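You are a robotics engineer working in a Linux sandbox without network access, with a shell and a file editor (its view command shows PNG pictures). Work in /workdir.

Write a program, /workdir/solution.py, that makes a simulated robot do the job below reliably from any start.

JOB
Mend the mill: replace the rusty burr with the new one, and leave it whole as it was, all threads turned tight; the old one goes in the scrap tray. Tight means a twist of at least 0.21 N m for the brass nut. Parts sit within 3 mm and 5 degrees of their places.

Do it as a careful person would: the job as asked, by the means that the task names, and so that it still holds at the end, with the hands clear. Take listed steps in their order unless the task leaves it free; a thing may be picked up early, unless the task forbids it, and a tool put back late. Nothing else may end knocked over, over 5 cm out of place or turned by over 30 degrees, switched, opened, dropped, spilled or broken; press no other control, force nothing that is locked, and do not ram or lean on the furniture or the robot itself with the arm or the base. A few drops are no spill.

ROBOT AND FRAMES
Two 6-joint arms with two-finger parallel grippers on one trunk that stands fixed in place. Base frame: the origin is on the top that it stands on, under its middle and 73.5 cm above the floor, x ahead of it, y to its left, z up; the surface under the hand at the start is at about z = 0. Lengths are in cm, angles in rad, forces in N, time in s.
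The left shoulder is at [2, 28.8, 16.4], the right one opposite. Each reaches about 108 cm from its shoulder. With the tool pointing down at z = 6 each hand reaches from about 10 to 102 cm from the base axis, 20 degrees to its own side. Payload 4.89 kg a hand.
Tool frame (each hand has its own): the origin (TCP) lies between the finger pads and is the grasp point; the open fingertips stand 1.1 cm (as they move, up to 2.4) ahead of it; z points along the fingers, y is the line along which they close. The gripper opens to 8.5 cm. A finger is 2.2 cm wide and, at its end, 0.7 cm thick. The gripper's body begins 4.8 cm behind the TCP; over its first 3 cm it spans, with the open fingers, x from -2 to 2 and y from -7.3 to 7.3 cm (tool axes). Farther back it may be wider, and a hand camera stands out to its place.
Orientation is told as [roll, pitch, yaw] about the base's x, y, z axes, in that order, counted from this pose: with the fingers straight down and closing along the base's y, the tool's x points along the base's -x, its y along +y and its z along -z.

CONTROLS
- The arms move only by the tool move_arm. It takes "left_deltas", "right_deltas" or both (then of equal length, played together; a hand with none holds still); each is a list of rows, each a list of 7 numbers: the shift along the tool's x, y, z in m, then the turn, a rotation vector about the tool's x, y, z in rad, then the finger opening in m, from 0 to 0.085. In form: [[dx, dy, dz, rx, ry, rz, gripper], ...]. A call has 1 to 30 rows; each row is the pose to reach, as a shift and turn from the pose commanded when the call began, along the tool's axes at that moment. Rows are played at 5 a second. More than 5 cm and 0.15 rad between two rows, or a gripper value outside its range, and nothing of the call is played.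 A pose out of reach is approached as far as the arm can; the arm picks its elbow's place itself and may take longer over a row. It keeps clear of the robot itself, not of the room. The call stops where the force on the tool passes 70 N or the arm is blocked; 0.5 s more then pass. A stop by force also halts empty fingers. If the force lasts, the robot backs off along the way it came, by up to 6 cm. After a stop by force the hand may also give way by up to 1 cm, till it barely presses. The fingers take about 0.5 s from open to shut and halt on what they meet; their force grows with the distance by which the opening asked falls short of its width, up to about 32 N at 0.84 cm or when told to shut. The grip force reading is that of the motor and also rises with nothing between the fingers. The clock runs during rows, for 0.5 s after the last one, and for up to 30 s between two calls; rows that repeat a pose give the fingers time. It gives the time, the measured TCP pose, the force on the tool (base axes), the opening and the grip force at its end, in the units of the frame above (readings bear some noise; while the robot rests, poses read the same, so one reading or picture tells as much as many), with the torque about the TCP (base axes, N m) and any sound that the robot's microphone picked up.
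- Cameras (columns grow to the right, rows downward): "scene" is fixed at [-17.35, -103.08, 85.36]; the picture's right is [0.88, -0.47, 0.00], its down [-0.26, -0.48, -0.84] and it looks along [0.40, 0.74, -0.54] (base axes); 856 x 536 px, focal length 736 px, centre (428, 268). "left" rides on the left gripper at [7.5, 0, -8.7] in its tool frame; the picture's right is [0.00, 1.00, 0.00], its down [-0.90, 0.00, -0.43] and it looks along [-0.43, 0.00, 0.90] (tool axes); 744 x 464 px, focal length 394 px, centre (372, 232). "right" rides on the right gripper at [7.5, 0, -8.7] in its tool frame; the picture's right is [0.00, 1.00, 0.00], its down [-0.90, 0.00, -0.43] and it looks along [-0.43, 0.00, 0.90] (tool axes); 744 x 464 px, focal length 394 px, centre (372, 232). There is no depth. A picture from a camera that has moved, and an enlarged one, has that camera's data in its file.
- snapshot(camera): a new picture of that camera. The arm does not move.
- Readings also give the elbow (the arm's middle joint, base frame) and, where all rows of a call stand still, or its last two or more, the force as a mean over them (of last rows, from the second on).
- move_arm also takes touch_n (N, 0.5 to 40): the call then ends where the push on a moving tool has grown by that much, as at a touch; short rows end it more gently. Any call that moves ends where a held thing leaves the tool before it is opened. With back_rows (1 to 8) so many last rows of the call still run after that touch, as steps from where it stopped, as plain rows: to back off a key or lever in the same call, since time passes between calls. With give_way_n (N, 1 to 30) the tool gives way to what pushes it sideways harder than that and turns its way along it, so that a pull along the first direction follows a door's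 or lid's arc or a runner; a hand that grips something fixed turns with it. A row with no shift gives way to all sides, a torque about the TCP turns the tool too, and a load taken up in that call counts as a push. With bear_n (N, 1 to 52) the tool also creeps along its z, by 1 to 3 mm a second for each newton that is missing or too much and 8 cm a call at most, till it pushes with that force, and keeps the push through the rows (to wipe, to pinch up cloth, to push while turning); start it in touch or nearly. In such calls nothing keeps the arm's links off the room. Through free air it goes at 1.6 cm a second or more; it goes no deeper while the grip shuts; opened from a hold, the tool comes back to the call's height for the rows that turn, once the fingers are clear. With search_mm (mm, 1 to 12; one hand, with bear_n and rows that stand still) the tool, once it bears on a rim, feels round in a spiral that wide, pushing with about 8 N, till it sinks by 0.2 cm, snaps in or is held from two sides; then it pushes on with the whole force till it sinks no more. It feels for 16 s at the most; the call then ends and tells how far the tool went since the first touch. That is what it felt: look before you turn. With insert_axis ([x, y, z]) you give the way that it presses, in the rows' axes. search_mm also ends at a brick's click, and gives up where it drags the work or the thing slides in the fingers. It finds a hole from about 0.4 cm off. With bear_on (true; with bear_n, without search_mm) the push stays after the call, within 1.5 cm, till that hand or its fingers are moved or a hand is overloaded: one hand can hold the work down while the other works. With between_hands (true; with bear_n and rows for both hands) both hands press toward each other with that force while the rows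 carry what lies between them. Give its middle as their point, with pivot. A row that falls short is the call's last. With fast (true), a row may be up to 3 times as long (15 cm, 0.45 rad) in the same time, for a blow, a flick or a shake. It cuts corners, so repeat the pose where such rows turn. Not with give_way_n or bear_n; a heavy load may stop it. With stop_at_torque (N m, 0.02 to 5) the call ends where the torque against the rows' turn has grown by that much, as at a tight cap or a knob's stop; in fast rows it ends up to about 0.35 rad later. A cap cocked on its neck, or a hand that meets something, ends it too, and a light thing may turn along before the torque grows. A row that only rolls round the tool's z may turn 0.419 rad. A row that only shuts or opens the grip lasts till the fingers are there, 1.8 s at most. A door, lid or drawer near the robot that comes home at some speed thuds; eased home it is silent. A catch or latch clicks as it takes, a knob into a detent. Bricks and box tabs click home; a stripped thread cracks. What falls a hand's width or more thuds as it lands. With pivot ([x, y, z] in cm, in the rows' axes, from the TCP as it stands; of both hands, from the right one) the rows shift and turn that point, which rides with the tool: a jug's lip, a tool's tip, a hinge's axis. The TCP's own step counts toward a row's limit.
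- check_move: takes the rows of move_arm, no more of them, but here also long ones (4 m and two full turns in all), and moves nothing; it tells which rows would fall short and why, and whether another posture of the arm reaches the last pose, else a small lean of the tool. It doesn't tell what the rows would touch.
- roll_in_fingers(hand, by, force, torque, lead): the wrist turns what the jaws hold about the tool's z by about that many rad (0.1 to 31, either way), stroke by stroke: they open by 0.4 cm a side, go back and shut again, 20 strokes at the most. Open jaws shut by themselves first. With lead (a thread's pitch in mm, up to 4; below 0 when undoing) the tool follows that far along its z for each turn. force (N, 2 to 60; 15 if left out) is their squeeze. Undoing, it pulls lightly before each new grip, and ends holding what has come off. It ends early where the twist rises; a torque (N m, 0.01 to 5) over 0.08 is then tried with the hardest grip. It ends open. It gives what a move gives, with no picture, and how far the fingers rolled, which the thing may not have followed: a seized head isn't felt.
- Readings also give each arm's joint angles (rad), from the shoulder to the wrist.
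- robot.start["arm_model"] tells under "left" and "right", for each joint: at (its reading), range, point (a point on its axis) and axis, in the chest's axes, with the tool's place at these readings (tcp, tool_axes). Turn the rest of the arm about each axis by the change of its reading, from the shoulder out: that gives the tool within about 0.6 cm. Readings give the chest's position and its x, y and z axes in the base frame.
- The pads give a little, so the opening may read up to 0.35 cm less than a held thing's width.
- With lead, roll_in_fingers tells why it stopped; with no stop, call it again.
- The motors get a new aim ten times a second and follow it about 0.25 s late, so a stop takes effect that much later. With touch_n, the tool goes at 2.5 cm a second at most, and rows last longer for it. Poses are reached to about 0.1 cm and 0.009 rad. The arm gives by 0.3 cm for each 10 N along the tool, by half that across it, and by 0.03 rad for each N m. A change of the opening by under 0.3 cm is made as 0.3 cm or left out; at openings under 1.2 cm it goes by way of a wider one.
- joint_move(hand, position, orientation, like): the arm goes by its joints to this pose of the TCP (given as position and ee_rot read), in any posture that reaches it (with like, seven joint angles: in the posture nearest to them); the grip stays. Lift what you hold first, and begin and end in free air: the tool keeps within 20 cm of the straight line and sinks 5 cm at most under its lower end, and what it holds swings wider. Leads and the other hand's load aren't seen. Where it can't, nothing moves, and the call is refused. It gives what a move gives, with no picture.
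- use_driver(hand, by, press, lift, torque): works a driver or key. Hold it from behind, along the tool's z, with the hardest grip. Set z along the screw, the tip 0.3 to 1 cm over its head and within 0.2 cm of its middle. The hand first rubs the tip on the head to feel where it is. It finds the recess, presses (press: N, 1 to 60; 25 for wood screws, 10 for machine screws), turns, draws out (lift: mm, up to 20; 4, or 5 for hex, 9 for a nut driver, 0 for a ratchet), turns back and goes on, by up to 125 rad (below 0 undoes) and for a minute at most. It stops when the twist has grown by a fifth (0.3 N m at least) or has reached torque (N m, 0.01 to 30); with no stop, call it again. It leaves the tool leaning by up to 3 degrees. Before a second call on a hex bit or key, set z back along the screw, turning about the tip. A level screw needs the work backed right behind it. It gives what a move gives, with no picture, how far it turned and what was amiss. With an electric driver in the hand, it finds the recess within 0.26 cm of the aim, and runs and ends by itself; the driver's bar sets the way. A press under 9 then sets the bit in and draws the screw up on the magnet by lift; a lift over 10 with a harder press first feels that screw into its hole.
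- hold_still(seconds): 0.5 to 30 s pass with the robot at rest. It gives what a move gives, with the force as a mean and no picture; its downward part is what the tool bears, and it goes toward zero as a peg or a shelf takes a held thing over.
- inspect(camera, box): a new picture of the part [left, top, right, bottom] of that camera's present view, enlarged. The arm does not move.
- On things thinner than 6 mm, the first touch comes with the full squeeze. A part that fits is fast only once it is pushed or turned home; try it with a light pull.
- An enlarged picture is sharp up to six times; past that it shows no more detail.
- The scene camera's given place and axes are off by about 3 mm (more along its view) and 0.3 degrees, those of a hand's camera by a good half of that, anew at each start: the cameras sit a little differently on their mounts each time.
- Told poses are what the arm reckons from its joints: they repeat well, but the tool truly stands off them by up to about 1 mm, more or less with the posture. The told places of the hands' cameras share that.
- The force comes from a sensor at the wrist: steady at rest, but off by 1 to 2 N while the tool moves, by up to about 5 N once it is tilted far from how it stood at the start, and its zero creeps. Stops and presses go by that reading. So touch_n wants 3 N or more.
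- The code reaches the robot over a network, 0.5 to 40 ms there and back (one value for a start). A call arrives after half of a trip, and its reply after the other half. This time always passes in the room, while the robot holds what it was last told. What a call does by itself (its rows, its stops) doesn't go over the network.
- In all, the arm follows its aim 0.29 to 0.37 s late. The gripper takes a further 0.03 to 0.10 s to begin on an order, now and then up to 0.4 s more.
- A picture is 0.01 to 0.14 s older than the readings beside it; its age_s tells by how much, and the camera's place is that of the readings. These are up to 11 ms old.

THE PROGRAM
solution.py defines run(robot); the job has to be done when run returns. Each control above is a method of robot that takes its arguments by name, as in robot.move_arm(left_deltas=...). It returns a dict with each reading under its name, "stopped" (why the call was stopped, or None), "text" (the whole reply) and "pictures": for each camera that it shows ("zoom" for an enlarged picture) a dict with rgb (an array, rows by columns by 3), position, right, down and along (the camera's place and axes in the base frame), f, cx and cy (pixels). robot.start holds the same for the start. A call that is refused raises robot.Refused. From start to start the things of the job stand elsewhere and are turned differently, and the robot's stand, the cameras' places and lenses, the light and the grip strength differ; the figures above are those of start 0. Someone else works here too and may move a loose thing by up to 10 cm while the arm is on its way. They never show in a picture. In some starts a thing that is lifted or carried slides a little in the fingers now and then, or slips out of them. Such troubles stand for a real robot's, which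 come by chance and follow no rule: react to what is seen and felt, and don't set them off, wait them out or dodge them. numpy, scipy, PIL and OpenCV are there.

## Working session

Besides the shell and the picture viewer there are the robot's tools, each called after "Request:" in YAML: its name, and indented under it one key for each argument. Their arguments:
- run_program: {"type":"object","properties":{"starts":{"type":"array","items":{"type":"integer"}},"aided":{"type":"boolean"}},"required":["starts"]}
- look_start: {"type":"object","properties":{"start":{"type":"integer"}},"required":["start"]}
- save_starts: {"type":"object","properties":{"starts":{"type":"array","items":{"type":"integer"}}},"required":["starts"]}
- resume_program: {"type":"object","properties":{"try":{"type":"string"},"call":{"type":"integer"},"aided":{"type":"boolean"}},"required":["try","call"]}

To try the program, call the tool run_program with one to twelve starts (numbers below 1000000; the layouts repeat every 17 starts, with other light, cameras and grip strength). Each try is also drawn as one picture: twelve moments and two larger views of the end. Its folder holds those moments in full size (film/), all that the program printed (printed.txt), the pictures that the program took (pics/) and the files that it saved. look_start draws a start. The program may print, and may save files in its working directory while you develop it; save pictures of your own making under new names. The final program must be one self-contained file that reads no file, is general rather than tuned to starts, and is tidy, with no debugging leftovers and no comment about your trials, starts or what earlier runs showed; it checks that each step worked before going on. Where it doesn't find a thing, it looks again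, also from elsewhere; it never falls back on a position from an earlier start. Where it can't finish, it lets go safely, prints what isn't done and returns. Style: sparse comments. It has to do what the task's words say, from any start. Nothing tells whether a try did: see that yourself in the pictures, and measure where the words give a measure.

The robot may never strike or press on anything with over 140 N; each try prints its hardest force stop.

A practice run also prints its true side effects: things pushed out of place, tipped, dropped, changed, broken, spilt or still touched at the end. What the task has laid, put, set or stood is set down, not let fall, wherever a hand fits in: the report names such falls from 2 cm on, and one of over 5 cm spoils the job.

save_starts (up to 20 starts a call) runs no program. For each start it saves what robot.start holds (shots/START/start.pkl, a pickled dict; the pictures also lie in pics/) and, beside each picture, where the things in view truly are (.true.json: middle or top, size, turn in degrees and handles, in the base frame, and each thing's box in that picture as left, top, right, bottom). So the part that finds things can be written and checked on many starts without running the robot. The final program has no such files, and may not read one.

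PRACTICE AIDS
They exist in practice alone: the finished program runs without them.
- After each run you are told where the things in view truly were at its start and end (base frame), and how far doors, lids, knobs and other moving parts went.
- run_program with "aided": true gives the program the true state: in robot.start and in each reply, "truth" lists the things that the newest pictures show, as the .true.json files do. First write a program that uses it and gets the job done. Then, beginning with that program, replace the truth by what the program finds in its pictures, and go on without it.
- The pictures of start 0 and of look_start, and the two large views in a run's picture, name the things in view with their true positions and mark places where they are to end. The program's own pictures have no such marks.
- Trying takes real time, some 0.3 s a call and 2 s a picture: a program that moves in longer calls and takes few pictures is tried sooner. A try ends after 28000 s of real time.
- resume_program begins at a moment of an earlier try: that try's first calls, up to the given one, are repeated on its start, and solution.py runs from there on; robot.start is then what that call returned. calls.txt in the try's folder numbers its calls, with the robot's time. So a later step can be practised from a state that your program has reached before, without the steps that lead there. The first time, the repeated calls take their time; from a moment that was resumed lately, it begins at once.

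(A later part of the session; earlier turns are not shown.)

```bash
cd /workdir && cat src/c_room.py
```

```text
# ---------------------------------------------------------------- free space

@lru_cache(maxsize=None)
def hand_bulk(opening, step=1.5):
    body = [Solid((-2, -7.3, 4.8), (2, 7.3, 5)), lathe(4.4, 4.4, 6.5, 7), lathe(4.4, 4.4, 12, 12.5),
            lathe(2.9, 2.9, 7, 12, x=-8), Solid((4.5, -2.2, 10), (6.4, 2.2, 13))]
    fingers = finger_solids(opening)
    return np.vstack([solid.samples(step) for solid in fingers[:4]]
                     + [solid.samples(step + 0.5) for solid in fingers[4:] + body])


def wrist_bulk(hand):
    centre = hand.backed(18.5).p
    forward, left = heading(arm_yaw(centre) + np.array([0, PI / 2]))
    joint = centre - 10 * unit(np.cross(left, hand.R[:, 2]))
    links = np.array([centre, joint, joint - 6.5 * left, joint - WRIST_OFFSET * left,
                      joint - WRIST_OFFSET * left - 8 * forward + 1.5 * UP])
    return (links[:, None] + 4.5 * directions(PI / 2, 6) - 5 * np.sin(hand.tilt) * UP).reshape(-1, 3)


def overlap(points, bodies):
    """How many of the points lie in the bodies or in the table."""
    count = np.sum(points[:, 2] < -0.05)
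    for body in bodies:
        local = body.pose.inverse(points[np.linalg.norm(points - body.middle, axis=1) < body.shape.extent + 0.3])
        count += sum(solid.count(local) for solid in body.shape.solids) if len(local) else 0
    return count


class Relief:
    """The heights of the bodies on the table, on a grid."""

    LOW, HIGH = np.array([-5, -60, 0]), np.array([80, 50, 60])

    def __init__(self, step, bodies=()):
        self.step, self.size = step, ((self.HIGH - self.LOW) / step).astype(int)
        self.ground = self.heights = np.zeros(self.size[:2])
        Relief.furnish(self, bodies)

    def index(self, points):
        cells = np.clip(np.round((points - self.LOW) / self.step).astype(int), 0, self.size - 1)
        return tuple(np.moveaxis(cells, -1, 0))

    def furnish(self, bodies):
        self.heights = self.ground.copy()
        for body in bodies:
            points = body.pose(body.shape.fine)
            np.maximum.at(self.heights, self.index(points)[:2], points[:, 2])

    def landing(self, points):
        """By how much each set of points has to rise to rest on the relief."""
        return (self.heights[self.index(points)[:2]] - points[..., 2]).max(-1)


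class Room(Relief):
    """Where the table is bare, and how far any point is from what stands on it."""

    CLUTTER_HEIGHT, WALL_HEIGHT, TRUNK_X, TRUNK_HEIGHT = 28, 40, 7, 12

    def __init__(self, views, bodies):
        super().__init__(1)
        seen, bare = self.sight(views, bodies)
        clutter = cv2.morphologyEx(np.uint8((seen > 0) & ~bare), cv2.MORPH_OPEN, np.ones((5, 5)))
        self.ground = np.where(clutter, self.CLUTTER_HEIGHT, -1.0)
        trunk = self.ground[:self.TRUNK_X - self.LOW[0]]
        trunk[:], self.ground[WALL_X - self.LOW[0]:] = trunk.clip(self.TRUNK_HEIGHT), self.WALL_HEIGHT
        self.bare, self.distance = bare, None
        self.furnish(bodies)

    def sight(self, views, bodies):
        """For each cell: how many views show it, and whether one of them shows it bare."""
        cells = grid(np.arange(self.size[0]), np.arange(self.size[1]), [0]) + self.LOW
        seen = np.sum([view.shows(cells, occluders(bodies)) for view in views], axis=0)
        bare = np.any([view.shows_bare_top(cells, occluders(bodies)) for view in views], axis=0)
        return seen.reshape(self.size[:2]), bare.reshape(self.size[:2])

    def strange_spots(self, views, bodies):
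        """The middles of the patches of table that something other than the bodies has come to cover."""
        self.furnish(bodies)
        seen, bare = self.sight(views, bodies)
        covered = np.uint8((seen > 1) & ~bare & (distance_transform_edt(self.heights < 0) > 1.1))
        cores = cv2.erode(covered, np.ones((2, 2)))
        *_, stats, middles = cv2.connectedComponentsWithStats(cv2.dilate(cores, np.ones((5, 5))))
        return [self.LOW + (x - 0.5, y - 0.5, 0) for y, x in middles[1:][stats[1:, cv2.CC_STAT_AREA] > 30]]

    def furnish(self, bodies):
        super().furnish(bodies)
        self.distance = distance_transform_edt(np.arange(self.size[2]) > self.heights[..., None] + 0.5)

    def risk(self, hand, bulk):
        """A cost for how near hand and wrist come to anything; endless where more than the fingers meet a body."""
        points = np.vstack([hand(bulk), wrist_bulk(hand)])
        cells, z = self.index(points), points[:, 2]
        ground, heights = self.ground[cells[:2]], self.heights[cells[:2]]
        if np.any((heights > ground) & (z < heights + 0.5) & (hand.inverse(points)[:, 2] > 4.7)):
            return np.inf
        return 3 * max(4 - self.distance[cells].min(), 0) + 60 * np.any(z < ground)

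    def clear_height(self, hand, bulk, margin):
        """The least height, from the hand's own upward, at which it keeps that margin."""
        x, y, z = self.index(np.vstack([hand(bulk), wrist_bulk(hand)]))
        rises = np.arange(max(1, 47 - hand.p[2]), dtype=int)
        clear = self.distance[x, y, np.minimum(z + rises[:, None], self.size[2] - 1)].min(1) >= margin
        return hand.p[2] + max(rises[clear].min(initial=rises[-1]), margin - 1.5 - hand(bulk)[:, 2].min())

    def bare_margins(self, points):
        return distance_transform_edt(self.bare)[self.index(points)[:2]].min(-1)

    def open_space(self, points):
        return distance_transform_edt(self.bare & (self.heights < 0))[self.index(points)[:2]]

    def is_cluttered(self, tile):
        return (self.ground[self.index(tile + grid([-3, 3], [-3, 3], [0]))[:2]] == self.CLUTTER_HEIGHT).all()

    def avoid(self, points):
        self.bare[self.index(points)[:2]] = False


# ---------------------------------------------------------------- finding

NO_SHIFT = np.zeros((1, 3))


def by_ears(views, poses, others=()):
    """Of the hopper's poses, which differ in yaw, the one that has an ear where one shows; or None."""
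    shifts = grid(steps(0.1, 0.1), steps(0.1, 0.1), [0])
    score, pose = search(views, EARS, poses, shifts, 0.1, others, balance=0, summed=True)[0]
    return pose if score > 4.5 else None


def match(views, body, guesses, reach, step, others, spread=RESTING):
    """Searches round the guesses and fits the best. Returns how well it fits, and the pose."""
    shifts = grid(steps(reach, step), steps(reach, step), [0])
    pose = search(views, body.shape, guesses, shifts, step, others)[0][1]
    if body.shape is HOPPER:
        pose = by_ears(views, [Pose(pose.p, guess.R) for guess in guesses], others) or pose
    reaches = sorted({2 * step, step, min(step, 0.05), 0.04}, reverse=True)
    (share, pose), = fit(views, [(body.shape, pose, spread)], others, reaches)
    return share * (colour_share(views, body, pose, others) > 0.4), pose


def spins(shape, pose, step):
    return [pose.spun(a) for a in np.arange(0, shape.period or 0.01, min(2 * step / shape.radius, 0.2))]


def attitudes(shape, ups, step):
    """The turns of the shape, about a step apart at its ends, in which one of these directions points up."""
    found = []
    for up in ups:
        span = 2 * PI * np.hypot(*up[:2]) if shape.round else shape.period if up[2] == 1 else 2 * PI
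        count = max(1, int(np.ceil(span / min(3 * step / shape.extent, 0.5))))
        whole = 2 * PI if shape.round else span
        found += [turn(k * whole / count * UP) @ standing(up) for k in range(count)]
    return found


def resting_ups(shape):
    return np.vstack([rest[:1] if shape.round else rest for rest in shape.rests])


def leaning_ups(shape):
    tilts = np.linspace(0, PI, 10)
    return np.vstack([directions(tilt, 1 if shape.round else 1 + int(15 * np.sin(tilt))) for tilt in tilts])


def busy_tiles(views):
    """The middles of the 8 cm squares of the table that are in view and not all bare."""
    cells = grid(steps(4, 0.8), steps(4, 0.8), [0])
    return [tile for tile in grid(np.arange(12, 66, 8), np.arange(-48, 41, 8), [0])
            if any(view.shows(tile[None], []) for view in views)
            and not np.any([view.shows_bare_top(tile + cells) for view in views], axis=0).all()]


def scan(views, body, ups, centres, others=(), reach=4.0):
    """Tries the body at rest round each centre, also under what overhangs; as (score, pose), the best first."""
    shape, found = body.shape, []
    step = 0.25 if shape.extent < 3 else 0.4 if shape.extent < 8 else 0.7
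    reliefs = [Relief(step, [other for other in others if other.pose.p[2] < z]) for z in (1, PLATE_Z + 1, 99)]
    shifts = grid(steps(reach, step), steps(reach, step), [0])
    probes = shape.bulk[::1 + len(shape.bulk) // 250]
    for rotation, centre in itertools.product(attitudes(shape, ups, step), centres):
        pose, lower = Pose((centre - rotation @ shape.middle) * (1, 1, 0), rotation), -99
        for relief in reliefs:
            rises = relief.landing(pose(probes) + shifts[:, None])
            new, lower = rises > lower + 0.5, rises
            if new.any():
                level = np.median(rises[new])
                found += search(views, shape, [pose.raised(level)], (shifts + (rises - level)[:, None] * UP)[new], step,
                                rough=shape.round)
    return sorted(found, key=lambda item: -item[0])


def distinct(views, body, found, others, least):
    """Of those that score that much in full view, show the body's colour and lie apart, the best first."""
    shape, kept = body.shape, []
    poses = [pose for _, pose in sorted(found, key=lambda item: -item[0])[:60]]
    for score, pose in search(views, shape, poses, NO_SHIFT, 0.4, others, rough=shape.round):
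        if (score > least and all(apart(pose(shape.middle), other(shape.middle)) > 2.5 for other in kept)
                and colour_share(views, body, pose, others) > 0.3):
            kept.append(pose)
    return kept


def is_above_table(shape, pose, slack=0.25):
    return pose(shape.bulk)[:, 2].min() > -slack


def refine(views, body, pose, others):
    """Climbs to the pose that fits best, in any attitude. Returns how well it fits, and the pose."""
    shape, nudges = body.shape, np.vstack([np.zeros(3), np.eye(3), -np.eye(3)])
    for step in (0.4, 0.4, 0.4, 0.2, 0.2, 0.2, 0.1, 0.1):
        poses = [pose.turned(nudge * min(2 * step / shape.extent, 0.25), pose(shape.middle)) for nudge in nudges]
        pose = search(views, shape, poses, grid(*[steps(3 * step, step)] * 3), step, others, rough=shape.round)[0][1]
    poses = [spun for spun in spins(shape, pose, 0.05) if shape.round and is_above_table(shape, spun)]
    return match(views, body, poses or [pose], 0.1, 0.1, others, FREE)


def locate(views, body, guess, others, can_lean):
    """The pose near the guess that these close views bear out best, as (merit, pose)."""
    shape, middle = body.shape, guess(body.shape.middle)

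    def weigh(best, share, pose, favour=1.0):
        (score, _), = search(views, shape, [pose], NO_SHIFT, 0.1, others, balance=1.0)
        merit = favour * (score + share) / 2 * (share > 0) * is_above_table(shape, pose, 0.45)
        return max(best, (merit, pose), key=lambda item: item[0])

    best = 0.0, guess
    if can_lean:
        best = weigh(best, *refine(views, body, guess, others))
        for ups in (resting_ups(shape), leaning_ups(shape)):
            for _, pose in scan(views, body, ups, [middle], others, reach=2.8)[:4] if best[0] < 0.62 else ():
                best = weigh(best, *refine(views, body, pose, others))
    if shape is NUT:
        best = weigh(best, *refine(views, body, best[1].turned(PI * best[1].R[:, 0], best[1](1.1 * UP)), others))
    pose = best[1]
    if pose.tilt < 0.2 and pose.p[2] < 0.3 or not can_lean:
        turns = spins(shape, upright(pose.p * (1, 1, 0), pose.yaw), 0.05 if shape is NUT else 0.15)
        best = weigh(best, *match(views, body, turns, 0.8, 0.1, others), favour=1.1)
    return best
```

```bash
cd /workdir && sed -n 1,430p src/d_job.py
```

```text
# ---------------------------------------------------------------- grips

class Grip:
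    """The hand's pose in a part's frame. Only a plain grip will do for fitting the part."""

    def __init__(self, pose, width, play=1.9, cost=0.0, plain=True):
        self.pose, self.width, self.cost, self.plain = pose, width, cost, plain
        self.opening = min(width + play, OPEN)


class Faces:
    """Two opposite faces, that far apart along each frame's y, from low to high along its z."""

    def __init__(self, frames, width, low, high):
        self.frames, self.width, self.low, self.high = frames, width, low, high

    def grips(self, pose):
        """Those that the table leaves room for while the part has that pose."""
        reach, length = finger_reach(self.width), self.high - self.low
        contact, bulk = np.linspace(self.low, self.high, 24)[:, None] * UP, hand_bulk(self.width + 0.4, 4.0)
        for frame, (pitch, x) in itertools.product(self.frames, grid(steps(2.6, 0.26), steps(1.0, 0.33))):
            shallow = upright(contact.mean(0), pitch=pitch) @ Pose((x, 0, reach))
            hand = pose @ frame @ shallow
            if hand.tilt < MAX_TILT:
                across, _, along = shallow.inverse(contact).T
                for depth in np.unique(np.minimum((0.3, 0.8, 1.3, 1.8), hand(bulk)[:, 2].min() / hand.R[2, 2])):
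                    bite = length * np.mean((np.abs(across) < 1) & (along + depth > -reach))
                    if bite >= min(0.9, 0.6 * length):
                        cost = abs(x) - 2 * min(bite, 1.5) - depth
                        yield Grip(frame @ shallow.backed(-depth), self.width, 1.2, cost, plain=False)


def round_about(count, x=0.0, y=0.0):
    return [upright((x, 0, 0), k * 2 * PI / count) @ Pose((0, y, 0)) for k in range(count)]


def both_ways(frames):
    return [frame.spun(a) for frame in frames for a in (0, PI)]


class Part(Body):
    """Heights are of its foot on the mill: at its seat, and where it has to find its way in."""

    def __init__(self, name, shape, colour, seat_z, entry_z, plain, faces):
        super().__init__(name, shape, colour)
        self.seat_z, self.entry_z, self.faces = seat_z, entry_z, faces
        frames, height = plain
        self.grips = [Grip(frame.raised(height), faces[0].width) for frame in frames]
        self.seat_yaw = self.rise = 0.0
        self.trapped = self.fallen = self.in_way = False
        self.must_stand = colour != RUST

    def best_rest(self, grip):
        """How the part is best laid down from this grip: a cost, and its pose when it or a finger meets the table."""
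        ups = np.vstack(self.shape.rests)
        ranks = np.repeat(np.arange(len(self.shape.rests)), [len(rest) for rest in self.shape.rests])
        tilts = np.arccos(np.clip(ups @ grip.pose.R[:, 2], -1, 1))
        own = (self.shape.fine[::7] @ ups.T).min(0)
        gaps = np.maximum(own - (grip.pose(hand_bulk(round(grip.opening, 1), 4.0)) @ ups.T).min(0), 0)
        costs = (40 * ranks * self.must_stand + 3 * tilts ** 2 + 200 * (tilts > MAX_TILT)
                 + np.where(ranks, 15, 100) * gaps)
        best = costs.argmin()
        return costs[best], Pose((gaps - own)[best] * UP, standing(ups[best]))


def burr(name, colour):
    shank = Faces(round_about(24), 2.98, 3.6, 6.6)
    return Part(name, BURR, colour, PLATE_Z, SHOULDER_Z, (round_about(8), 8.3), [shank])


def upper_parts():
    arm = both_ways([Pose((4.2, 0, 0))])
    return [
        Part("hopper", HOPPER, COPPER, PLATE_Z, 9.95, (both_ways(round_about(2, y=5.33)), 8.33),
             [Faces(both_ways(round_about(16, y=5.33)), 0.57, 5.9, 7.4), Faces(round_about(2), 7.45, 0.2, 2.6)]),
        Part("crank", CRANK, GREEN, 16.95, 18.3, (arm, 2.5),
             [Faces(arm, 1.58, 0.1, 0.8), Faces(round_about(16, x=9.8), 2.76, 2.4, 3.9)]),
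        Part("spacer", SPACER, STEEL, 18.35, STUD_Z, (round_about(8), 2.52), [Faces(round_about(24), 2.85, 0, 0.9)]),
        Part("brass nut", NUT, BRASS, 19.3, STUD_Z, (round_about(8), 2.5), [Faces(round_about(24), 3.08, 0.5, 1.7)])]


# ---------------------------------------------------------------- the job

SURVEYS = [[upright((33, y, 46), 0, 0.3) for y in (-24, -7, 8)],
           [upright((38, 4, 44), 1.3, 0.3), upright((34, -14, 46), -1.3, 0.3), upright((42, -8, 46), 0, 0.1)]]
PECKS = list(zip(np.vstack([np.zeros((3, 3)), 0.09 * directions(PI / 2, 5), 0.18 * directions(PI / 2, 7)]),
                 itertools.cycle((0, 0.07, -0.07))))
FIELD_MIDDLE = np.array([42, -10, 36])
HELD = (0.5, 0.1, 0.5, 0.03, 0.15, 0.05)
NUT_LEAD, STROKE = 0.125 / (2 * PI), 5.4
LEAST_TWIST, BEST_TWIST = 0.26, 0.35
GOOD_FIT, CLEAR, MAX_TILT = 0.45, 3.0, 1.08
MAX_TRIES, MAX_MISHAPS, MAX_KNOCKS = 14, 50, 3


class Job:
    def __init__(self, robot):
        self.robot, self.hand = robot, Hand(robot)
        self.base, self.tray = Body("mill", BASE, GREEN), Body("scrap tray", TRAY, RED)
        self.old_burr, self.new_burr = burr("rusty burr", RUST), burr("new burr", STEEL)
        self.hopper, self.crank, self.spacer, self.nut = upper = upper_parts()
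        self.stack, self.wanted = [self.old_burr, *upper], [self.new_burr, *upper]
        self.bodies = [self.base, self.tray, self.new_burr, *self.stack]
        self.held = self.grip = self.grasp = self.room = None
        self.sure = self.reaching_in = self.calibrated = self.tight = self.verified = False
        self.tries = self.nudges = self.knocks = 0
        self.chance, self.way_back, self.chosen, self.thwarted = np.random.default_rng(0), [], [], []

    # ---- where things are

    @property
    def loose(self):
        return [body for body in self.bodies if isinstance(body, Part) and body not in self.stack]

    def around(self, *left_out):
        return [body for body in self.bodies if body.pose and body not in (self.held, *left_out)]

    def track_held(self):
        if self.held:
            self.held.pose = self.hand.pose @ self.grasp

    def seat(self, part):
        return upright(self.base.pose.p, self.base.pose.yaw + part.seat_yaw).at_height(part.seat_z + part.rise)

    def seats(self, part):
        step = 2 * PI if part is self.hopper else max(part.shape.period, PI / 4)
        return [self.seat(part).spun(a) for a in np.arange(0, 2 * PI - 0.01, step)]

    def outward(self, body):
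        """The body as it looks; the mill has the round outlines of its parts on it."""
        if body is not self.base:
            return body
        parts = [(part.shape, part.seat_z * UP) for part in self.stack if part.shape.round]
        edges = [shape.edges[~shape.keyed] + np.r_[lift, np.zeros(9)] for shape, lift in parts]
        solids = [Solid(solid.low + lift, solid.high + lift, solid.radii) for shape, lift in parts
                  for solid in shape.solids if solid.low[0] == -solid.high[0]]
        whole = Body(body.name, Shape([], [BASE.edges, *edges], PI / 2, BASE.solids + solids, [BASE.patch]), GREEN)
        whole.last_seen = body.last_seen
        return whole

    def whole_mill(self):
        """The mill's outline, whatever its colour in this light, and what may hide it."""
        whole = Body("mill", self.outward(self.base).shape, ANY)
        return whole, self.around(self.base, *[part for part in self.stack if part.shape.round])

    def place_mill(self, pose):
        self.base.pose = pose
        for part in self.stack:
            part.pose = self.seat(part)

    def on_shaft(self, part):
        return bool(apart(part.place, self.base.place) < 2.2)

    def is_astray(self, part):
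        """Whether the loose part lies on the mill or in the tray, where it does not belong."""
        points = part.pose(part.shape.bulk)
        return (apart(points, self.base.place).min() < 7.5
                or part is not self.old_burr and apart(points, self.tray.place).min() < 5.5)

    def is_scrapped(self):
        if not (self.tray.pose and self.old_burr.pose) or self.held is self.old_burr:
            return False
        points = (self.tray.pose.inverse @ self.old_burr.pose)(BURR.bulk)
        return np.abs(points[:, :2]).max() < 6.2 and points[:, 2].min() < 1 and np.ptp(points[:, :2], axis=0).max() < 11

    def is_seated(self, part, yaw_slack=0.075):
        seat, period = self.seat(part), part.shape.period
        return (apart(part.pose.p, seat.p) < 0.35 and part.pose.tilt < 0.08
                and abs(part.pose.p[2] - part.seat_z) < (1.1 if part is self.nut else 0.3)
                and (period < 1 or abs(wrap(part.pose.yaw - seat.yaw, period)) < yaw_slack))

    def lose(self, body):
        if body in self.stack:
            self.stack.remove(body)
        for lost in [body] + self.stack * (body is self.base):
            lost.lose()
        return Mishap(f"the {body.name} is not where it was")

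    def settle(self, body, pose):
        """Notes where the body was found."""
        period = body.shape.period
        if body.last_seen and period:
            pose = pose.spun(period * round(wrap(body.last_seen.yaw - pose.yaw) / period))
        if body is self.base:
            return self.place_mill(pose)
        if body is self.spacer and pose.tilt > PI / 2:
            pose = pose.turned(PI * pose.R[:, 0], pose(body.shape.middle))
        body.pose = pose
        if body is not self.tray and self.base.pose and self.is_seated(body):
            body.rise = max(0.0, pose.p[2] - body.seat_z) * (body is self.nut)
            self.stack.append(body)

    # ---- looking

    def look(self, points=None):
        view = self.hand.look(points)
        if self.held:
            view.in_front.append((self.held.shape.solids, view.hand @ self.grasp))
        return view

    def overview(self, poses):
        views = []
        for pose in poses:
            if self.room:
                self.travel(pose)
            else:
                self.hand.go(from_state(self.hand.aim).at_height(pose.p[2]), pose, pace=4.0)
            views.append(self.look())
        return views

    def look_round(self, point, height, points=None, yaws=None):
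        hand, views, middle = self.hand, [], arm_yaw(point)
        hand.opening = hand.opening if self.held else OPEN
        self.room.furnish(self.around())
        turns = np.sort(wrap(yaws - middle)) if yaws is not None else np.array([-2.0, 0, 2.0])
        for yaw in middle + turns[::1 if hand.aim[5] < middle else -1]:
            poses = [upright(point + height * UP - back * heading(yaw + a), yaw + a)
                     for back in (5, 0, 10) for a in (0, 0.4, -0.4)]
            poses = [pose.at_height(self.room.clear_height(pose, self.bulk(), CLEAR)) for pose in poses]
            pose = next((pose for pose in poses if wrist_turn(pose) < WRIST_RANGE and hand.reaches(pose)), None)
            if pose:
                try:
                    self.travel(pose)
                    views.append(self.look(points))
                except Mishap as mishap:
                    self.recover(mishap)
        return views

    def survey(self):
        views = []
        for poses in SURVEYS:
            views += self.overview(poses)
            for body in [body for body in (self.base, self.tray, self.new_burr) if not body.pose]:
                sought, others = self.outward(body), self.around(body)
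                for guess in distinct(views, sought, scan(views, sought, [UP], busy_tiles(views)), others, 0.2)[:3]:
                    share, pose = match(views, sought, spins(body.shape, guess.at_height(0), 0.2), 0.8, 0.2, others)
                    if share > 0.3 and not body.pose:
                        self.settle(body, pose)
                if body is self.base and body.pose:
                    turns = spins(CRANK, self.crank.pose, 0.4)
                    _, pose = match(views, self.crank, turns, 0.4, 0.2, self.around(self.crank))
                    self.crank.pose, self.crank.seat_yaw = pose, pose.yaw - body.pose.yaw
            if all(body.pose for body in self.bodies):
                self.room = Room(views, self.around())
                return
        raise Mishap("not found: " + ", ".join(body.name for body in self.bodies if not body.pose))

    def calibrate(self):
        """Views from all round the mill give its pose, its pins' line and the camera's true mount."""
        views = self.look_round(self.base.pose.p, 29, yaws=self.base.pose.yaw + np.arange(4) * PI / 2)
        if len(views) < 3:
            raise Mishap("the mill cannot be seen from enough sides")
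        bodies = base, hopper, crank, nut = self.base, self.hopper, self.crank, self.nut
        for reaches in ((0.5, 0.3, 0.15), (0.15, 0.08, 0.05, 0.04)):
            items = [(body.shape, body.pose, RESTING if body is base else SEATED) for body in bodies]
            shares, poses = zip(*fit(views, items, self.around(*bodies), reaches, calibrate=True))
            base.pose, hopper.pose, crank.pose, nut.pose = poses
            ears = [upright(hopper.pose.p, base.pose.yaw + a) for a in (0, PI / 2)]
            _, hopper.pose = match(views, hopper, ears, 0.2, 0.1, self.around(hopper), SEATED)
            _, nut.pose = match(views, nut, spins(NUT, nut.pose, 0.05), 0.2, 0.07, self.around(nut))
        if min(shares[:3]) < 0.35:
            self.hand.mount_error[:], self.room = 0, None
            raise self.lose(base)
        pose = base.pose.spun(PI / 2 * round(wrap(hopper.pose.yaw - base.pose.yaw) / (PI / 2)))
        for part in (self.old_burr, self.new_burr, crank, self.spacer):
            part.seat_yaw = crank.pose.yaw - pose.yaw
        self.place_mill(pose)
        self.calibrated = True

    def guesses(self, views, body):
        """Likely poses of a lost body: on the shaft, on table that was bare, then on or among other things."""
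        shape, others, last = body.shape, self.around(body), body.last_seen(body.shape.middle)
        under, resting = others if isinstance(body, Part) else [], resting_ups(shape)
        near_mill = isinstance(body, Part) and apart(last, self.base.place) < 12

        def nearest_first(places):
            places = [place for place in places if is_roomy(place, 15) and not self.room.is_cluttered(place)]
            return sorted(places, key=lambda place: apart(place, last))

        def rounds():
            spots, tiles = nearest_first(self.room.strange_spots(views, others)), nearest_first(busy_tiles(views))
            if near_mill:
                seat = self.seat(body)
                shifts = grid(steps(0.4, 0.2), steps(0.4, 0.2), np.arange(body.seat_z, STUD_Z, 0.3) - seat.p[2])
                yield search(views, shape, spins(shape, seat, 0.4), shifts, 0.4, others, rough=shape.round), 0.4, 1
            for spot in spots[:3]:
                yield scan(views, body, resting, [spot], under), 0.1, 1
            found = scan(views, body, resting, tiles[:9], under)
            yield found, 0.4, 2
            if isinstance(body, Part):
                found += scan(views, body, leaning_ups(shape), [self.base.place] if near_mill else tiles[:2], under)
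                yield found, 0.35, 2
            yield found + scan(views, body, resting, tiles[9:24], under), 0.2, 2

        tried = []
        for found, least, count in rounds():
            fresh = [pose for pose in distinct(views, body, found, others, least)
                     if all(np.linalg.norm(pose(shape.middle) - middle) > 2 for middle in tried)]
            for pose in fresh[:count]:
                tried.append(pose(shape.middle))
                yield pose

    def confirm(self, body, guess):
        """Looks at the guess from close by. Returns the body's pose, or None."""
        shape, others, middle = body.shape, self.around(body), guess(body.shape.middle)
        self.bodies.append(Body("guess", shape, body.colour, guess))
        try:
            views = self.look_round(middle, 11 + shape.extent, middle + (shape.extent + 1.5) * directions(PI / 2, 8))
        finally:
            self.bodies.pop()
        merit, pose = locate(views, body, guess, others, isinstance(body, Part)) if len(views) > 1 else (0, None)
        return pose if merit > 0.48 else None

    def find(self, body):
        sought, last = self.outward(body), body.last_seen(body.shape.middle) * (1, 1, 0)
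        for poses in (None, *SURVEYS):
            views = self.overview(poses) if poses else self.look_round(last, 33)
            if not poses and len(views) > 1 and isinstance(body, Part) and apart(last, self.base.place) < 12:
                whole, others = self.whole_mill()
                if search(views, whole.shape, [self.base.pose], NO_SHIFT, 0.2, others, balance=1.0)[0][0] < 0.2:
                    raise self.lose(self.base)
            for guess in self.guesses(views, sought) if views else ():
                pose = self.confirm(sought, guess)
                if pose:
                    return self.settle(body, pose)
        if body not in (self.spacer, self.nut) or self.hopper not in self.stack:
            raise Unfinished(f"the {body.name} cannot be found")
        body.trapped = True

    def check_mill(self):
        base, (whole, others) = self.base, self.whole_mill()
        view = self.look(base.pose(whole.shape.edges[:, :3]))
        stayed, moved = (match([view], whole, [base.pose], reach, 0.1, others) for reach in (0, 0.8))
        share, pose = moved if moved[0] > 1.15 * stayed[0] else stayed
        if share < GOOD_FIT - 0.05:
            raise self.lose(base)
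        if apart(pose.p, base.pose.p) < 0.2:
            pose = upright((pose.p + base.pose.p) / 2, base.pose.yaw + wrap(pose.yaw - base.pose.yaw) / 2)
        self.place_mill(pose)

    def check_resting(self, body):
        """Makes sure that the body is where it is thought to be, and notes its exact pose. Returns the view."""
        seated, shape = body in self.stack, body.shape
        if seated:
            self.check_mill()
        view = self.look(body.middle + 1.2 * (body.pose(shape.bulk) - body.middle))
        turns = steps(min(shape.period / 2, (0.3 if seated else 1.2) / shape.radius), 0.15 / shape.radius)
        share, body.pose = match([view], body, [body.pose.spun(a) for a in turns], 1.0, 0.12, self.around(body))
        if share < GOOD_FIT or seated and not self.is_seated(body, 0.075 if body is self.crank else 0.2):
            raise self.lose(body)
        return view

    def check_grasp(self):
        """Measures how the held part sits in the fingers. Returns whether it sits well enough to be fitted."""
        part, hand = self.held, self.hand
        if hand.width < self.grip.width / 2:
            raise Mishap(f"the {part.name} has left the fingers")
        view = hand.look((hand.pose @ self.grasp)(part.shape.bulk))
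        view.hand, view.in_front = Pose(), [(finger_solids(hand.width), Pose())]
        found, pads = [], Pose((0, 0, 0.5 - finger_reach(hand.width)))
        for slide, swing, step in ((0.25, 0.05, 0.08), (1.6, 0.6, 0.16)):
            lever = np.linalg.norm((pads.inverse @ self.grasp)(part.shape.bulk), axis=1).max()
            pitches = steps(swing, min(0.1, 2 * step / lever))
            guesses = [pads @ upright(pitch=pitch) @ pads.inverse @ self.grasp for pitch in pitches]
            shifts = grid(steps(slide, step), steps(0.15, step), steps(slide, step))
            pose = search([view], part.shape, guesses, shifts, step, rough=part is self.nut)[0][1]
            if part is self.hopper:
                pose = by_ears([view], [pose.spun(a) for a in steps(0.3, 0.02)]) or pose
            guesses = [pose.spun(a) for a in steps(0.2, 0.05)] if part is self.nut else [pose]
            pose = search([view], part.shape, guesses, grid(*[steps(0.15, 0.05)] * 3), 0.05)[0][1]
            found += fit([view], [(part.shape, pose, HELD)])
            if found[0][0] > 0.65:
                break
        share, pose = max(found, key=lambda item: item[0])
        self.sure = share > 0.5 and abs(hand.width - self.grip.width) < 0.4
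        if self.sure:
            self.grasp = pose
        return self.sure and self.grip.plain and self.grasp.tilt < 0.3

    # ---- getting about

    def bulk(self, opening=None):
        points = hand_bulk(round(opening or max(self.hand.width, self.hand.opening), 1))
        return np.vstack([points, self.grasp(self.held.shape.bulk[::3])]) if self.held else points

    def travel(self, goal):
        """Over whatever is in the way, and no higher than that takes."""
        hand, bulk = self.hand, self.bulk()
        margin = CLEAR + 3 * bool(self.held and not self.sure)
        self.room.furnish(self.around())
        low = min(hand.aim[2], goal.p[2])
        start = to_state(from_state(hand.aim).at_height(low))
        way = np.vstack([start, between(start, to_state(goal.at_height(low)), 1.5)])
        needed = np.array([self.room.clear_height(from_state(state), bulk, margin) for state in way])
        needed[[0, -1]] = np.maximum(needed[[0, -1]], [hand.aim[2], goal.p[2]])
        heights = (needed - 2 * apart(way[:, None, :3], way[:, :3])).max(1)
        way[:, 2] = np.minimum(np.maximum.accumulate(heights), np.maximum.accumulate(heights[::-1])[::-1])
        corners = np.r_[True, np.abs(np.diff(way[:, 2], 2)) > 1e-3, True]
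        poses = [from_state(state) for state in way[corners]]
        self.way_back = poses[way[corners, 2].argmax():][::-1]
        hand.go(*poses, goal, pace=3.4)

    def best_pose(self, poses, costs, bulk_of, allowed=lambda i: True):
        """The index of the hand pose within reach that best trades its cost against clearance, or None."""
        costs = costs + 2 * min(self.tries - 1, 4) * self.chance.random(len(poses))
        queue, missed = sorted((cost, False, i) for i, cost in enumerate(costs)), []
        while queue and len(missed) < 80:
            cost, judged, i = heapq.heappop(queue)
            pose = poses[i]
            if not judged:
                cost += 0.3 * wrist_turn(pose) + self.room.risk(pose, bulk_of(i))
                cost += 70 * resembles(pose, self.thwarted, 7)
                if wrist_turn(pose) < WRIST_RANGE and cost < np.inf and allowed(i):
                    heapq.heappush(queue, (cost, True, i))
            elif not resembles(pose, missed, 3):
                if self.hand.reaches(pose.at_height(max(pose.p[2] + 8, self.hand.aim[2])), pose.backed(9), pose):
                    self.chosen = [pose]
                    return i
                missed.append(pose)

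    # ---- taking and leaving parts

    def choose_grip(self, part):
        seated, others = part in self.stack, self.around(part)
        self.room.furnish(self.around(part, *(self.stack + [self.base]) * self.on_shaft(part)))

        def cost(grip):
            pose = part.pose @ grip.pose
```

```bash
cd /workdir && sed -n 431,830p src/d_job.py
```

```text
            if not grip.plain:
                return grip.cost + 3 * pose.tilt ** 2 + part.best_rest(grip)[0]
            return min(0.5 * abs(to_state(seat @ grip.pose)[5] - to_state(pose)[5])
                       + 20 * (wrist_turn(seat @ grip.pose) > WRIST_RANGE) for seat in self.seats(part))

        def fits(grip):
            pose, own = part.pose @ grip.pose, [part] * (not grip.plain)
            return seated or not (overlap(pose(hand_bulk(grip.opening, 0.4)), others + own)
                                  or own and overlap(pose(hand_bulk(grip.width + 0.4, 0.4)), own)
                                  or any(overlap(pose.backed(d)(hand_bulk(grip.opening, 0.9)), others + own)
                                         for d in np.arange(1.5, 13, 1.5)))

        for family in (part.grips, (grip for faces in part.faces for grip in faces.grips(part.pose))):
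            grips = [grip for grip in family if (part.pose @ grip.pose).tilt < MAX_TILT]
            choice = self.best_pose([part.pose @ grip.pose for grip in grips], np.array([cost(grip) for grip in grips]),
                                    lambda i: hand_bulk(grips[i].opening), lambda i: fits(grips[i]))
            if choice is not None:
                return grips[choice]
        self.make_room(part)
        raise Mishap(f"the {part.name} cannot be taken hold of")

    def make_room(self, part):
        """Notes what has to be moved before the part can be taken: its loose neighbours, else the mill's parts."""
        neighbours = [other for other in self.loose if other.pose and other is not part and not other.in_way
                      and apart(other.middle, part.middle) < other.shape.extent + part.shape.extent + 4
                      and not (other is self.old_burr and self.is_scrapped())]
        if part is self.old_burr and self.is_scrapped():
            part.fallen = False
        elif neighbours:
            part.in_way, neighbours[0].in_way = False, True
        elif part not in self.stack:
            part.trapped = self.hopper in self.stack and apart(part.middle, self.base.place) < 18

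    def standoff(self, part, hand):
        return max(3.0, max(part.top, STUD_Z * self.on_shaft(part)) + 3.5 - hand.p[2])

    def approach(self, part):
        """Brings the open fingers round the part."""
        hand, self.grip = self.hand, self.choose_grip(part)
        goal, hand.opening = part.pose @ self.grip.pose, self.grip.opening
        standoff = self.standoff(part, goal)
        self.travel(goal.backed(standoff + 3.5))
        self.check_resting(part)
        goal = part.pose @ self.grip.pose
        hand.align(goal.backed(standoff), 0.1)
        self.reaching_in = True
        if hand.feel(-standoff * goal.R[:, 2]) and np.linalg.norm(hand.pose.p - goal.p) > 0.35:
            raise self.lose(part)

    def pinch(self, part):
        self.hand.grip(0)
        if abs(self.hand.width - self.grip.width) > 0.4:
            raise self.lose(part)

    def lift(self):
        hand, part = self.hand, self.held
        self.track_held()
        if self.on_shaft(part):
            shift = max(0.1, STUD_Z + 3 - part.pose(part.shape.bulk)[:, 2].min()) * UP
        else:
            shift = 3 * hand.pose.R[:, 2] / hand.pose.R[2, 2]
        start = hand.aim[2]
        if hand.feel(shift, push=18, pace=1.0):
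            hand.descend(start, 10)
            self.held = None
            raise self.lose(part)

    def take(self, part):
        """Returns whether the part then sits well enough to be fitted."""
        self.approach(part)
        if part is self.nut and part in self.stack:
            self.unscrew()
        else:
            self.pinch(part)
        self.held, self.grasp, part.rise = part, self.grip.pose.inverse, 0.0
        self.stack = [other for other in self.stack if other is not part]
        self.tight &= part is not self.nut
        self.lift()
        self.reaching_in = False
        return self.check_grasp()

    def release(self, part, pose):
        hand, part.pose, self.held = self.hand, pose, None
        part.fallen = part.in_way = False
        hand.grip(self.grip.opening)
        hand.go(from_state(hand.aim).backed(self.standoff(part, hand.pose) + 3.5), pace=2.0, rest=2)

    def set_down(self, target):
        part, hand = self.held, self.hand
        self.travel(target.raised(2.0 if self.sure else 4.0) @ self.grasp.inverse)
        self.check_grasp()
        goal = target @ self.grasp.inverse
        if self.sure:
            hand.go(goal.raised(1.2))
        if not hand.descend(goal.p[2] - (1.5 if self.sure else 3)) or self.sure and hand.state[2] > goal.p[2] + 0.8:
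            self.room.avoid(target(part.shape.bulk))
            raise Mishap(f"the {part.name} did not come down where it should")
        self.release(part, target)
        if target.tilt > 0.01 or not self.sure or part is self.hopper and not self.grip.plain:
            raise self.lose(part)
        self.check_resting(part)

    def levelled(self, part):
        """The held part as it is best laid down, with its middle over the origin."""
        _, level = part.best_rest(Grip(self.grasp.inverse, self.grip.width, 1.2))
        return level.shifted(level(part.shape.middle) * (-1, -1, 0))

    def places_for(self, part):
        """Places on the table and their costs: best near the mill, well within reach, and off the burrs' ways."""
        places = grid(np.arange(18, 60, 2), np.arange(-42, 30, 2), [0])
        places = places[elbow_room(places) > 0]
        ways = np.vstack([np.linspace(self.base.place, body.place, 12) for body in (self.tray, self.new_burr)])
        shortfalls = (part.shape.radius + 4 - apart(places[:, None], ways).min(1), 12 - 1.5 * elbow_room(places),
                      21 - places[:, 0], 3 * (places[:, 0] - 51), 3 * (-33 - places[:, 1]))
        return places, (0.15 * apart(places, self.base.place) + 0.1 * apart(places, part.place)
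                        + 0.3 * np.maximum(shortfalls, 0).sum(0))

    def reserved(self):
        """Stand-ins for what will need its room later: the burr in the tray and the hopper on the table."""
        bodies = [Body("scrap", BURR, RUST, Pose(self.tray.place))]
        if self.hopper in self.stack and self.old_burr in self.stack:
            self.room.furnish(self.around())
            places, costs = self.places_for(self.hopper)
            costs += 2 * np.maximum(13 - self.room.open_space(places), 0)
            bodies.append(Body("hopper", HOPPER, COPPER, Pose(places[costs.argmin()])))
        return bodies

    def lay_aside(self, part):
        """Sets the held part down on bare table."""
        self.track_held()
        room, level, others = self.room, self.levelled(part), self.around() + self.reserved()
        room.furnish(others)
        places, place_costs = self.places_for(part)
        spots, costs = [], []
        for yaw in part.pose.yaw + np.arange(8) * PI / 4:
            spot = upright(yaw=yaw) @ level
            points = spot(part.shape.bulk[::5]) + places[:, None]
            margins = room.bare_margins(points)
            free, narrow = margins > 1.5, 10 * np.maximum(3.1 - margins, 0)
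            next_grip = np.hstack([points + d * unit(spot.R[:, 2] + UP) for d in (8, 15, 22)])
            gaps = np.minimum(room.distance[room.index(next_grip)], elbow_room(next_grip) + 3).min(1)
            cramp = 1.5 * np.maximum(9 - gaps, 0) * (level.tilt > 0.01)
            swing = abs(to_state(spot.shifted(part.middle) @ self.grasp.inverse)[5] - self.hand.aim[5])
            spots += [spot.shifted(place) for place in places[free]]
            costs += list((place_costs + narrow + cramp + 0.6 * swing)[free])
        poses, bulk = [spot @ self.grasp.inverse for spot in spots], self.bulk(self.grip.opening)
        choice = self.best_pose(poses, np.array(costs), lambda i: bulk,
                                lambda i: not overlap(poses[i].raised(0.5)(bulk), others))
        if choice is None:
            raise Mishap(f"there is no room for the {part.name}")
        self.set_down(spots[choice])

    def best_place(self, places, bias=0.0):
        """The index of the place for the held part that takes the least turn of the wrist."""
        poses, bulk = [place @ self.grasp.inverse for place in places], self.bulk(self.grip.opening)
        yaws = np.array([to_state(pose)[5] for pose in poses])
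        choice = self.best_pose(poses, 0.6 * np.abs(yaws - self.hand.aim[5]) - bias * yaws, lambda i: bulk)
        if choice is None:
            raise Mishap(f"the place for the {self.held.name} is out of reach")
        return choice

    def scrap(self, part):
        """Stands the burr in the tray or, if it is held crosswise, lays it along a diagonal."""
        self.take(part)
        if not self.sure:
            return
        self.room.furnish(self.around(self.tray))
        level = self.levelled(part)
        x, y, _ = level.R[:, 2]
        places = [upright(0.4 * UP, (k + 0.5) * PI / 2 - np.arctan2(y, x)) @ level.shifted((0.7 * x, 0.7 * y, 0))
                  for k in range(4)]
        place = places[self.best_place([self.tray.pose @ place for place in places])]
        self.travel((self.tray.pose @ place).raised(5.5) @ self.grasp.inverse)
        self.check_resting(self.tray)
        self.set_down(self.tray.pose @ place)

    def mount(self, part):
        hand = self.hand
        if not self.take(part):
            return
        self.room.furnish(self.around(self.base, *self.stack))
        choice = self.best_place(self.seats(part), bias=1.5 * (part is self.nut))

        def goal(z, yaw=0.0):
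            return self.seats(part)[choice].at_height(z).spun(yaw) @ self.grasp.inverse

        def foot():
            return (hand.pose @ self.grasp).p[2]

        self.travel(goal(STUD_Z + 3))
        self.check_mill()
        if not self.check_grasp():
            raise Mishap(f"the {part.name} has shifted in the fingers")
        if part.entry_z < STUD_Z:
            hand.align(goal(STUD_Z + 1), 0.1)
            if hand.descend(goal(part.entry_z + 0.6).p[2]):
                raise Mishap(f"the {part.name} met something")
        for shift, yaw in PECKS:
            hand.align(goal(part.entry_z + 0.6, yaw).shifted(shift))
            hand.descend(goal(part.seat_z - 0.5).p[2], 6)
            if foot() < part.entry_z - (0.3 if part is self.nut else 0.7):
                break
            hand.feel(0.6 * UP, push=10)
        if part in (self.new_burr, self.spacer) and part.seat_z + 0.2 < foot() < part.entry_z - 0.7:
            hand.descend(goal(part.seat_z - 0.5).p[2], 16)
        if foot() > part.seat_z + (1.1 if part is self.nut else 0.3):
            raise Mishap(f"the {part.name} does not go home")
        self.stack.append(part)
        if part is self.crank and yaw:
            hand.go(goal(foot() + 0.15), pace=0.3)
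        if part is self.nut:
            part.rise = foot() - part.seat_z
            self.drive_nut()
        self.release(part, self.seat(part))
        view = self.check_resting(part)
        if part is self.hopper and fit([view], [(EARS, part.pose, FIXED)], self.around(part), [0.05])[0][0] < 0.28:
            raise self.lose(part)

    # ---- the nut

    def regrip_nut(self, yaw):
        hand = self.hand
        hand.grip(self.grip.opening)
        hand.spin(yaw)
        hand.align(upright(self.seat(self.nut).p + self.grip.pose.p, yaw), 0.07)
        self.pinch(self.nut)

    def unscrew(self):
        """Turns the nut by strokes until a light pull lifts it."""
        hand, middle = self.hand, arm_yaw(self.base.pose.p)
        for _ in range(11):
            self.regrip_nut(middle - STROKE / 2)
            hand.go(from_state(hand.aim).raised(0.2), rest=0)
            start = hand.aim[5]
            hand.spin(middle + STROKE / 2, stop_at_torque=0.3 if self.nut.rise else 1.0)
            self.nut.rise = min(self.nut.rise + NUT_LEAD * (hand.aim[5] - start), 0.9)
            if not hand.feel(0.8 * UP, pace=0.15):
                return
        raise Mishap("the nut does not come off")

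    def drive_nut(self):
        """One stroke. Returns whether the nut came tight. Less will do while the pads keep riding over its flutes."""
        hand, start, last = self.hand, self.hand.aim[5], arm_yaw(self.base.pose.p) - STROKE / 2
        hand.go(from_state(hand.aim).raised(-0.08), rest=0)
        missing = BEST_TWIST
        while hand.aim[5] > last + 0.01 and missing > 0:
            stopped = hand.spin(max(last, hand.aim[5] - STROKE / 2), pace=0.1, stop_at_torque=0.12)
            for _ in range(10 * (stopped or hand.reading["right_torque"][2] > 0.12)):
                missing = max(BEST_TWIST - 0.01 * max(self.nudges - 7, 0), LEAST_TWIST) - hand.twist()
                if missing <= 0 or hand.aim[5] < last - 0.15:
                    break
                hand.spin(hand.aim[5] - np.clip(0.8 * missing, 0.05, 0.12))
                self.nudges += 1
        self.nut.rise = max(0.0, self.nut.rise - NUT_LEAD * (start - hand.aim[5]))
        return missing <= 0

    def tighten(self, nut):
        self.approach(nut)
        self.nudges = 0
        for _ in range(10):
            self.regrip_nut(arm_yaw(self.base.pose.p) + STROKE / 2)
            if self.drive_nut():
                break
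        else:
            raise Mishap("the nut does not come tight")
        self.release(nut, self.seat(nut))
        if nut.rise > 0.3:
            return self.take(nut)
        self.check_resting(nut)
        self.tight = True

    # ---- the order of work

    def verify(self):
        for bodies in ((self.old_burr, self.tray), (self.crank,)):
            self.look_round(bodies[0].middle, 17, yaws=np.array([arm_yaw(bodies[0].middle)]))
            for body in bodies:
                self.check_resting(body)
        self.verified = True

    def next_step(self):
        trapped = [part for part in self.loose if part.trapped]
        lost = [body for body in self.bodies if not body.pose and body not in trapped]
        coming = self.wanted[len(self.stack):][:1] if self.stack == self.wanted[:len(self.stack)] else None
        if not self.room:
            return self.survey,
        if not self.calibrated:
            return self.calibrate,
        if lost:
            return self.find, lost[0]
        if self.held:
            return self.lay_aside, self.held
        if trapped and self.hopper in self.stack:
            return self.take, self.stack[-1]
        if trapped:
            trapped[0].trapped = False
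            trapped[0].lose()
            return self.find, trapped[0]
        strays = [part for part in self.loose if (part.in_way or self.is_astray(part)) and [part] != coming]
        if strays or coming is None or any(part.fallen for part in self.stack):
            part = (strays or self.stack)[-1]
            return self.scrap if part is self.old_burr else self.take, part
        if not self.is_scrapped() or self.old_burr.fallen:
            return self.scrap, self.old_burr
        if coming:
            return self.mount, coming[0]
        if not self.tight:
            return self.tighten, self.nut
        if not self.verified:
            return self.verify,

    def back_off(self):
        """Leaves the edge of the arm's reach: the way it came, else toward the middle of its field."""
        hand, way, self.way_back = self.hand, self.way_back, []
        if way:
            hand.go(*way[np.argmin([np.linalg.norm(pose.p - hand.pose.p) for pose in way]):])
        else:
            hand.feel(5 * unit(FIELD_MIDDLE - hand.aim[:3]), push=10, pace=1.0)

    def recover(self, mishap):
        """Frees the hand."""
        hand = self.hand
        hand.call("hold_still", seconds=1.0)
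        self.track_held()
        if str(mishap) in (CONTACT, OUT_OF_REACH):
            self.thwarted += self.chosen
        self.knocks += str(mishap) == CONTACT
        if self.knocks > MAX_KNOCKS:
            raise Unfinished("the arm keeps meeting something")
        if self.held and (self.held in self.stack or hand.width < self.grip.width / 2):
            self.held.fallen = self.held not in self.stack
            self.lose(self.held)
            self.held = None
        if not self.held:
            hand.grip(max(hand.opening, hand.width + 1.2))
        if str(mishap) == OUT_OF_REACH:
            return self.back_off()
        if self.held:
            self.lift()
        elif hand.aim[2] < 27:
            hand.feel(6 * (hand.pose.R[:, 2] if self.reaching_in else UP), push=15, pace=1.0)
        self.reaching_in = False
        if not all(body.pose for body in self.bodies):
            hand.go(from_state(hand.aim).at_height(max(hand.aim[2], 33 if self.held else 28)))

    def work(self):
        tries, trouble = {}, None
        while True:
            try:
                if trouble:
                    self.recover(trouble)
                step = self.next_step()
                if not step:
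                    return
                self.tries = tries[step] = tries.get(step, 0) + 1
                if self.tries > MAX_TRIES:
                    raise Unfinished(trouble or "a step does not take")
                trouble, self.chosen = None, []
                step[0](*step[1:])
            except (Mishap, self.robot.Refused) as mishap:
                tries[None] = tries.get(None, 0) + 1
                if tries[None] > MAX_MISHAPS:
                    raise Unfinished(mishap)
                trouble = mishap

    def withdraw(self):
        """Sets down what is still held, and takes the hand clear."""
        hand = self.hand
        for step in (lambda: self.lay_aside(self.held), lambda: hand.descend(0.0)):
            with suppress(Exception):
                if self.held:
                    step()
        for _ in range(3):
            with suppress(Mishap, self.robot.Refused):
                hand.grip(max(hand.opening, hand.width + 1.5))
                return hand.feel(max(0.1, 38 - hand.aim[2]) * UP, push=20, pace=1.0)
            with suppress(Mishap, self.robot.Refused):
                self.back_off()

    def undone(self):
        missing = [f"the {part.name} is not fitted" for part in self.wanted if part not in self.stack]
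        return (missing + ["the rusty burr is not in the tray"] * (not self.is_scrapped())
                + ["the nut is not tightened on the new burr"] * (not self.tight))


def run(robot):
    job = Job(robot)
    park_left(robot)
    try:
        job.work()
    except Exception as reason:
        print(f"Not done ({reason}):", "; ".join(job.undone()) or "the last check")
    job.withdraw()
```

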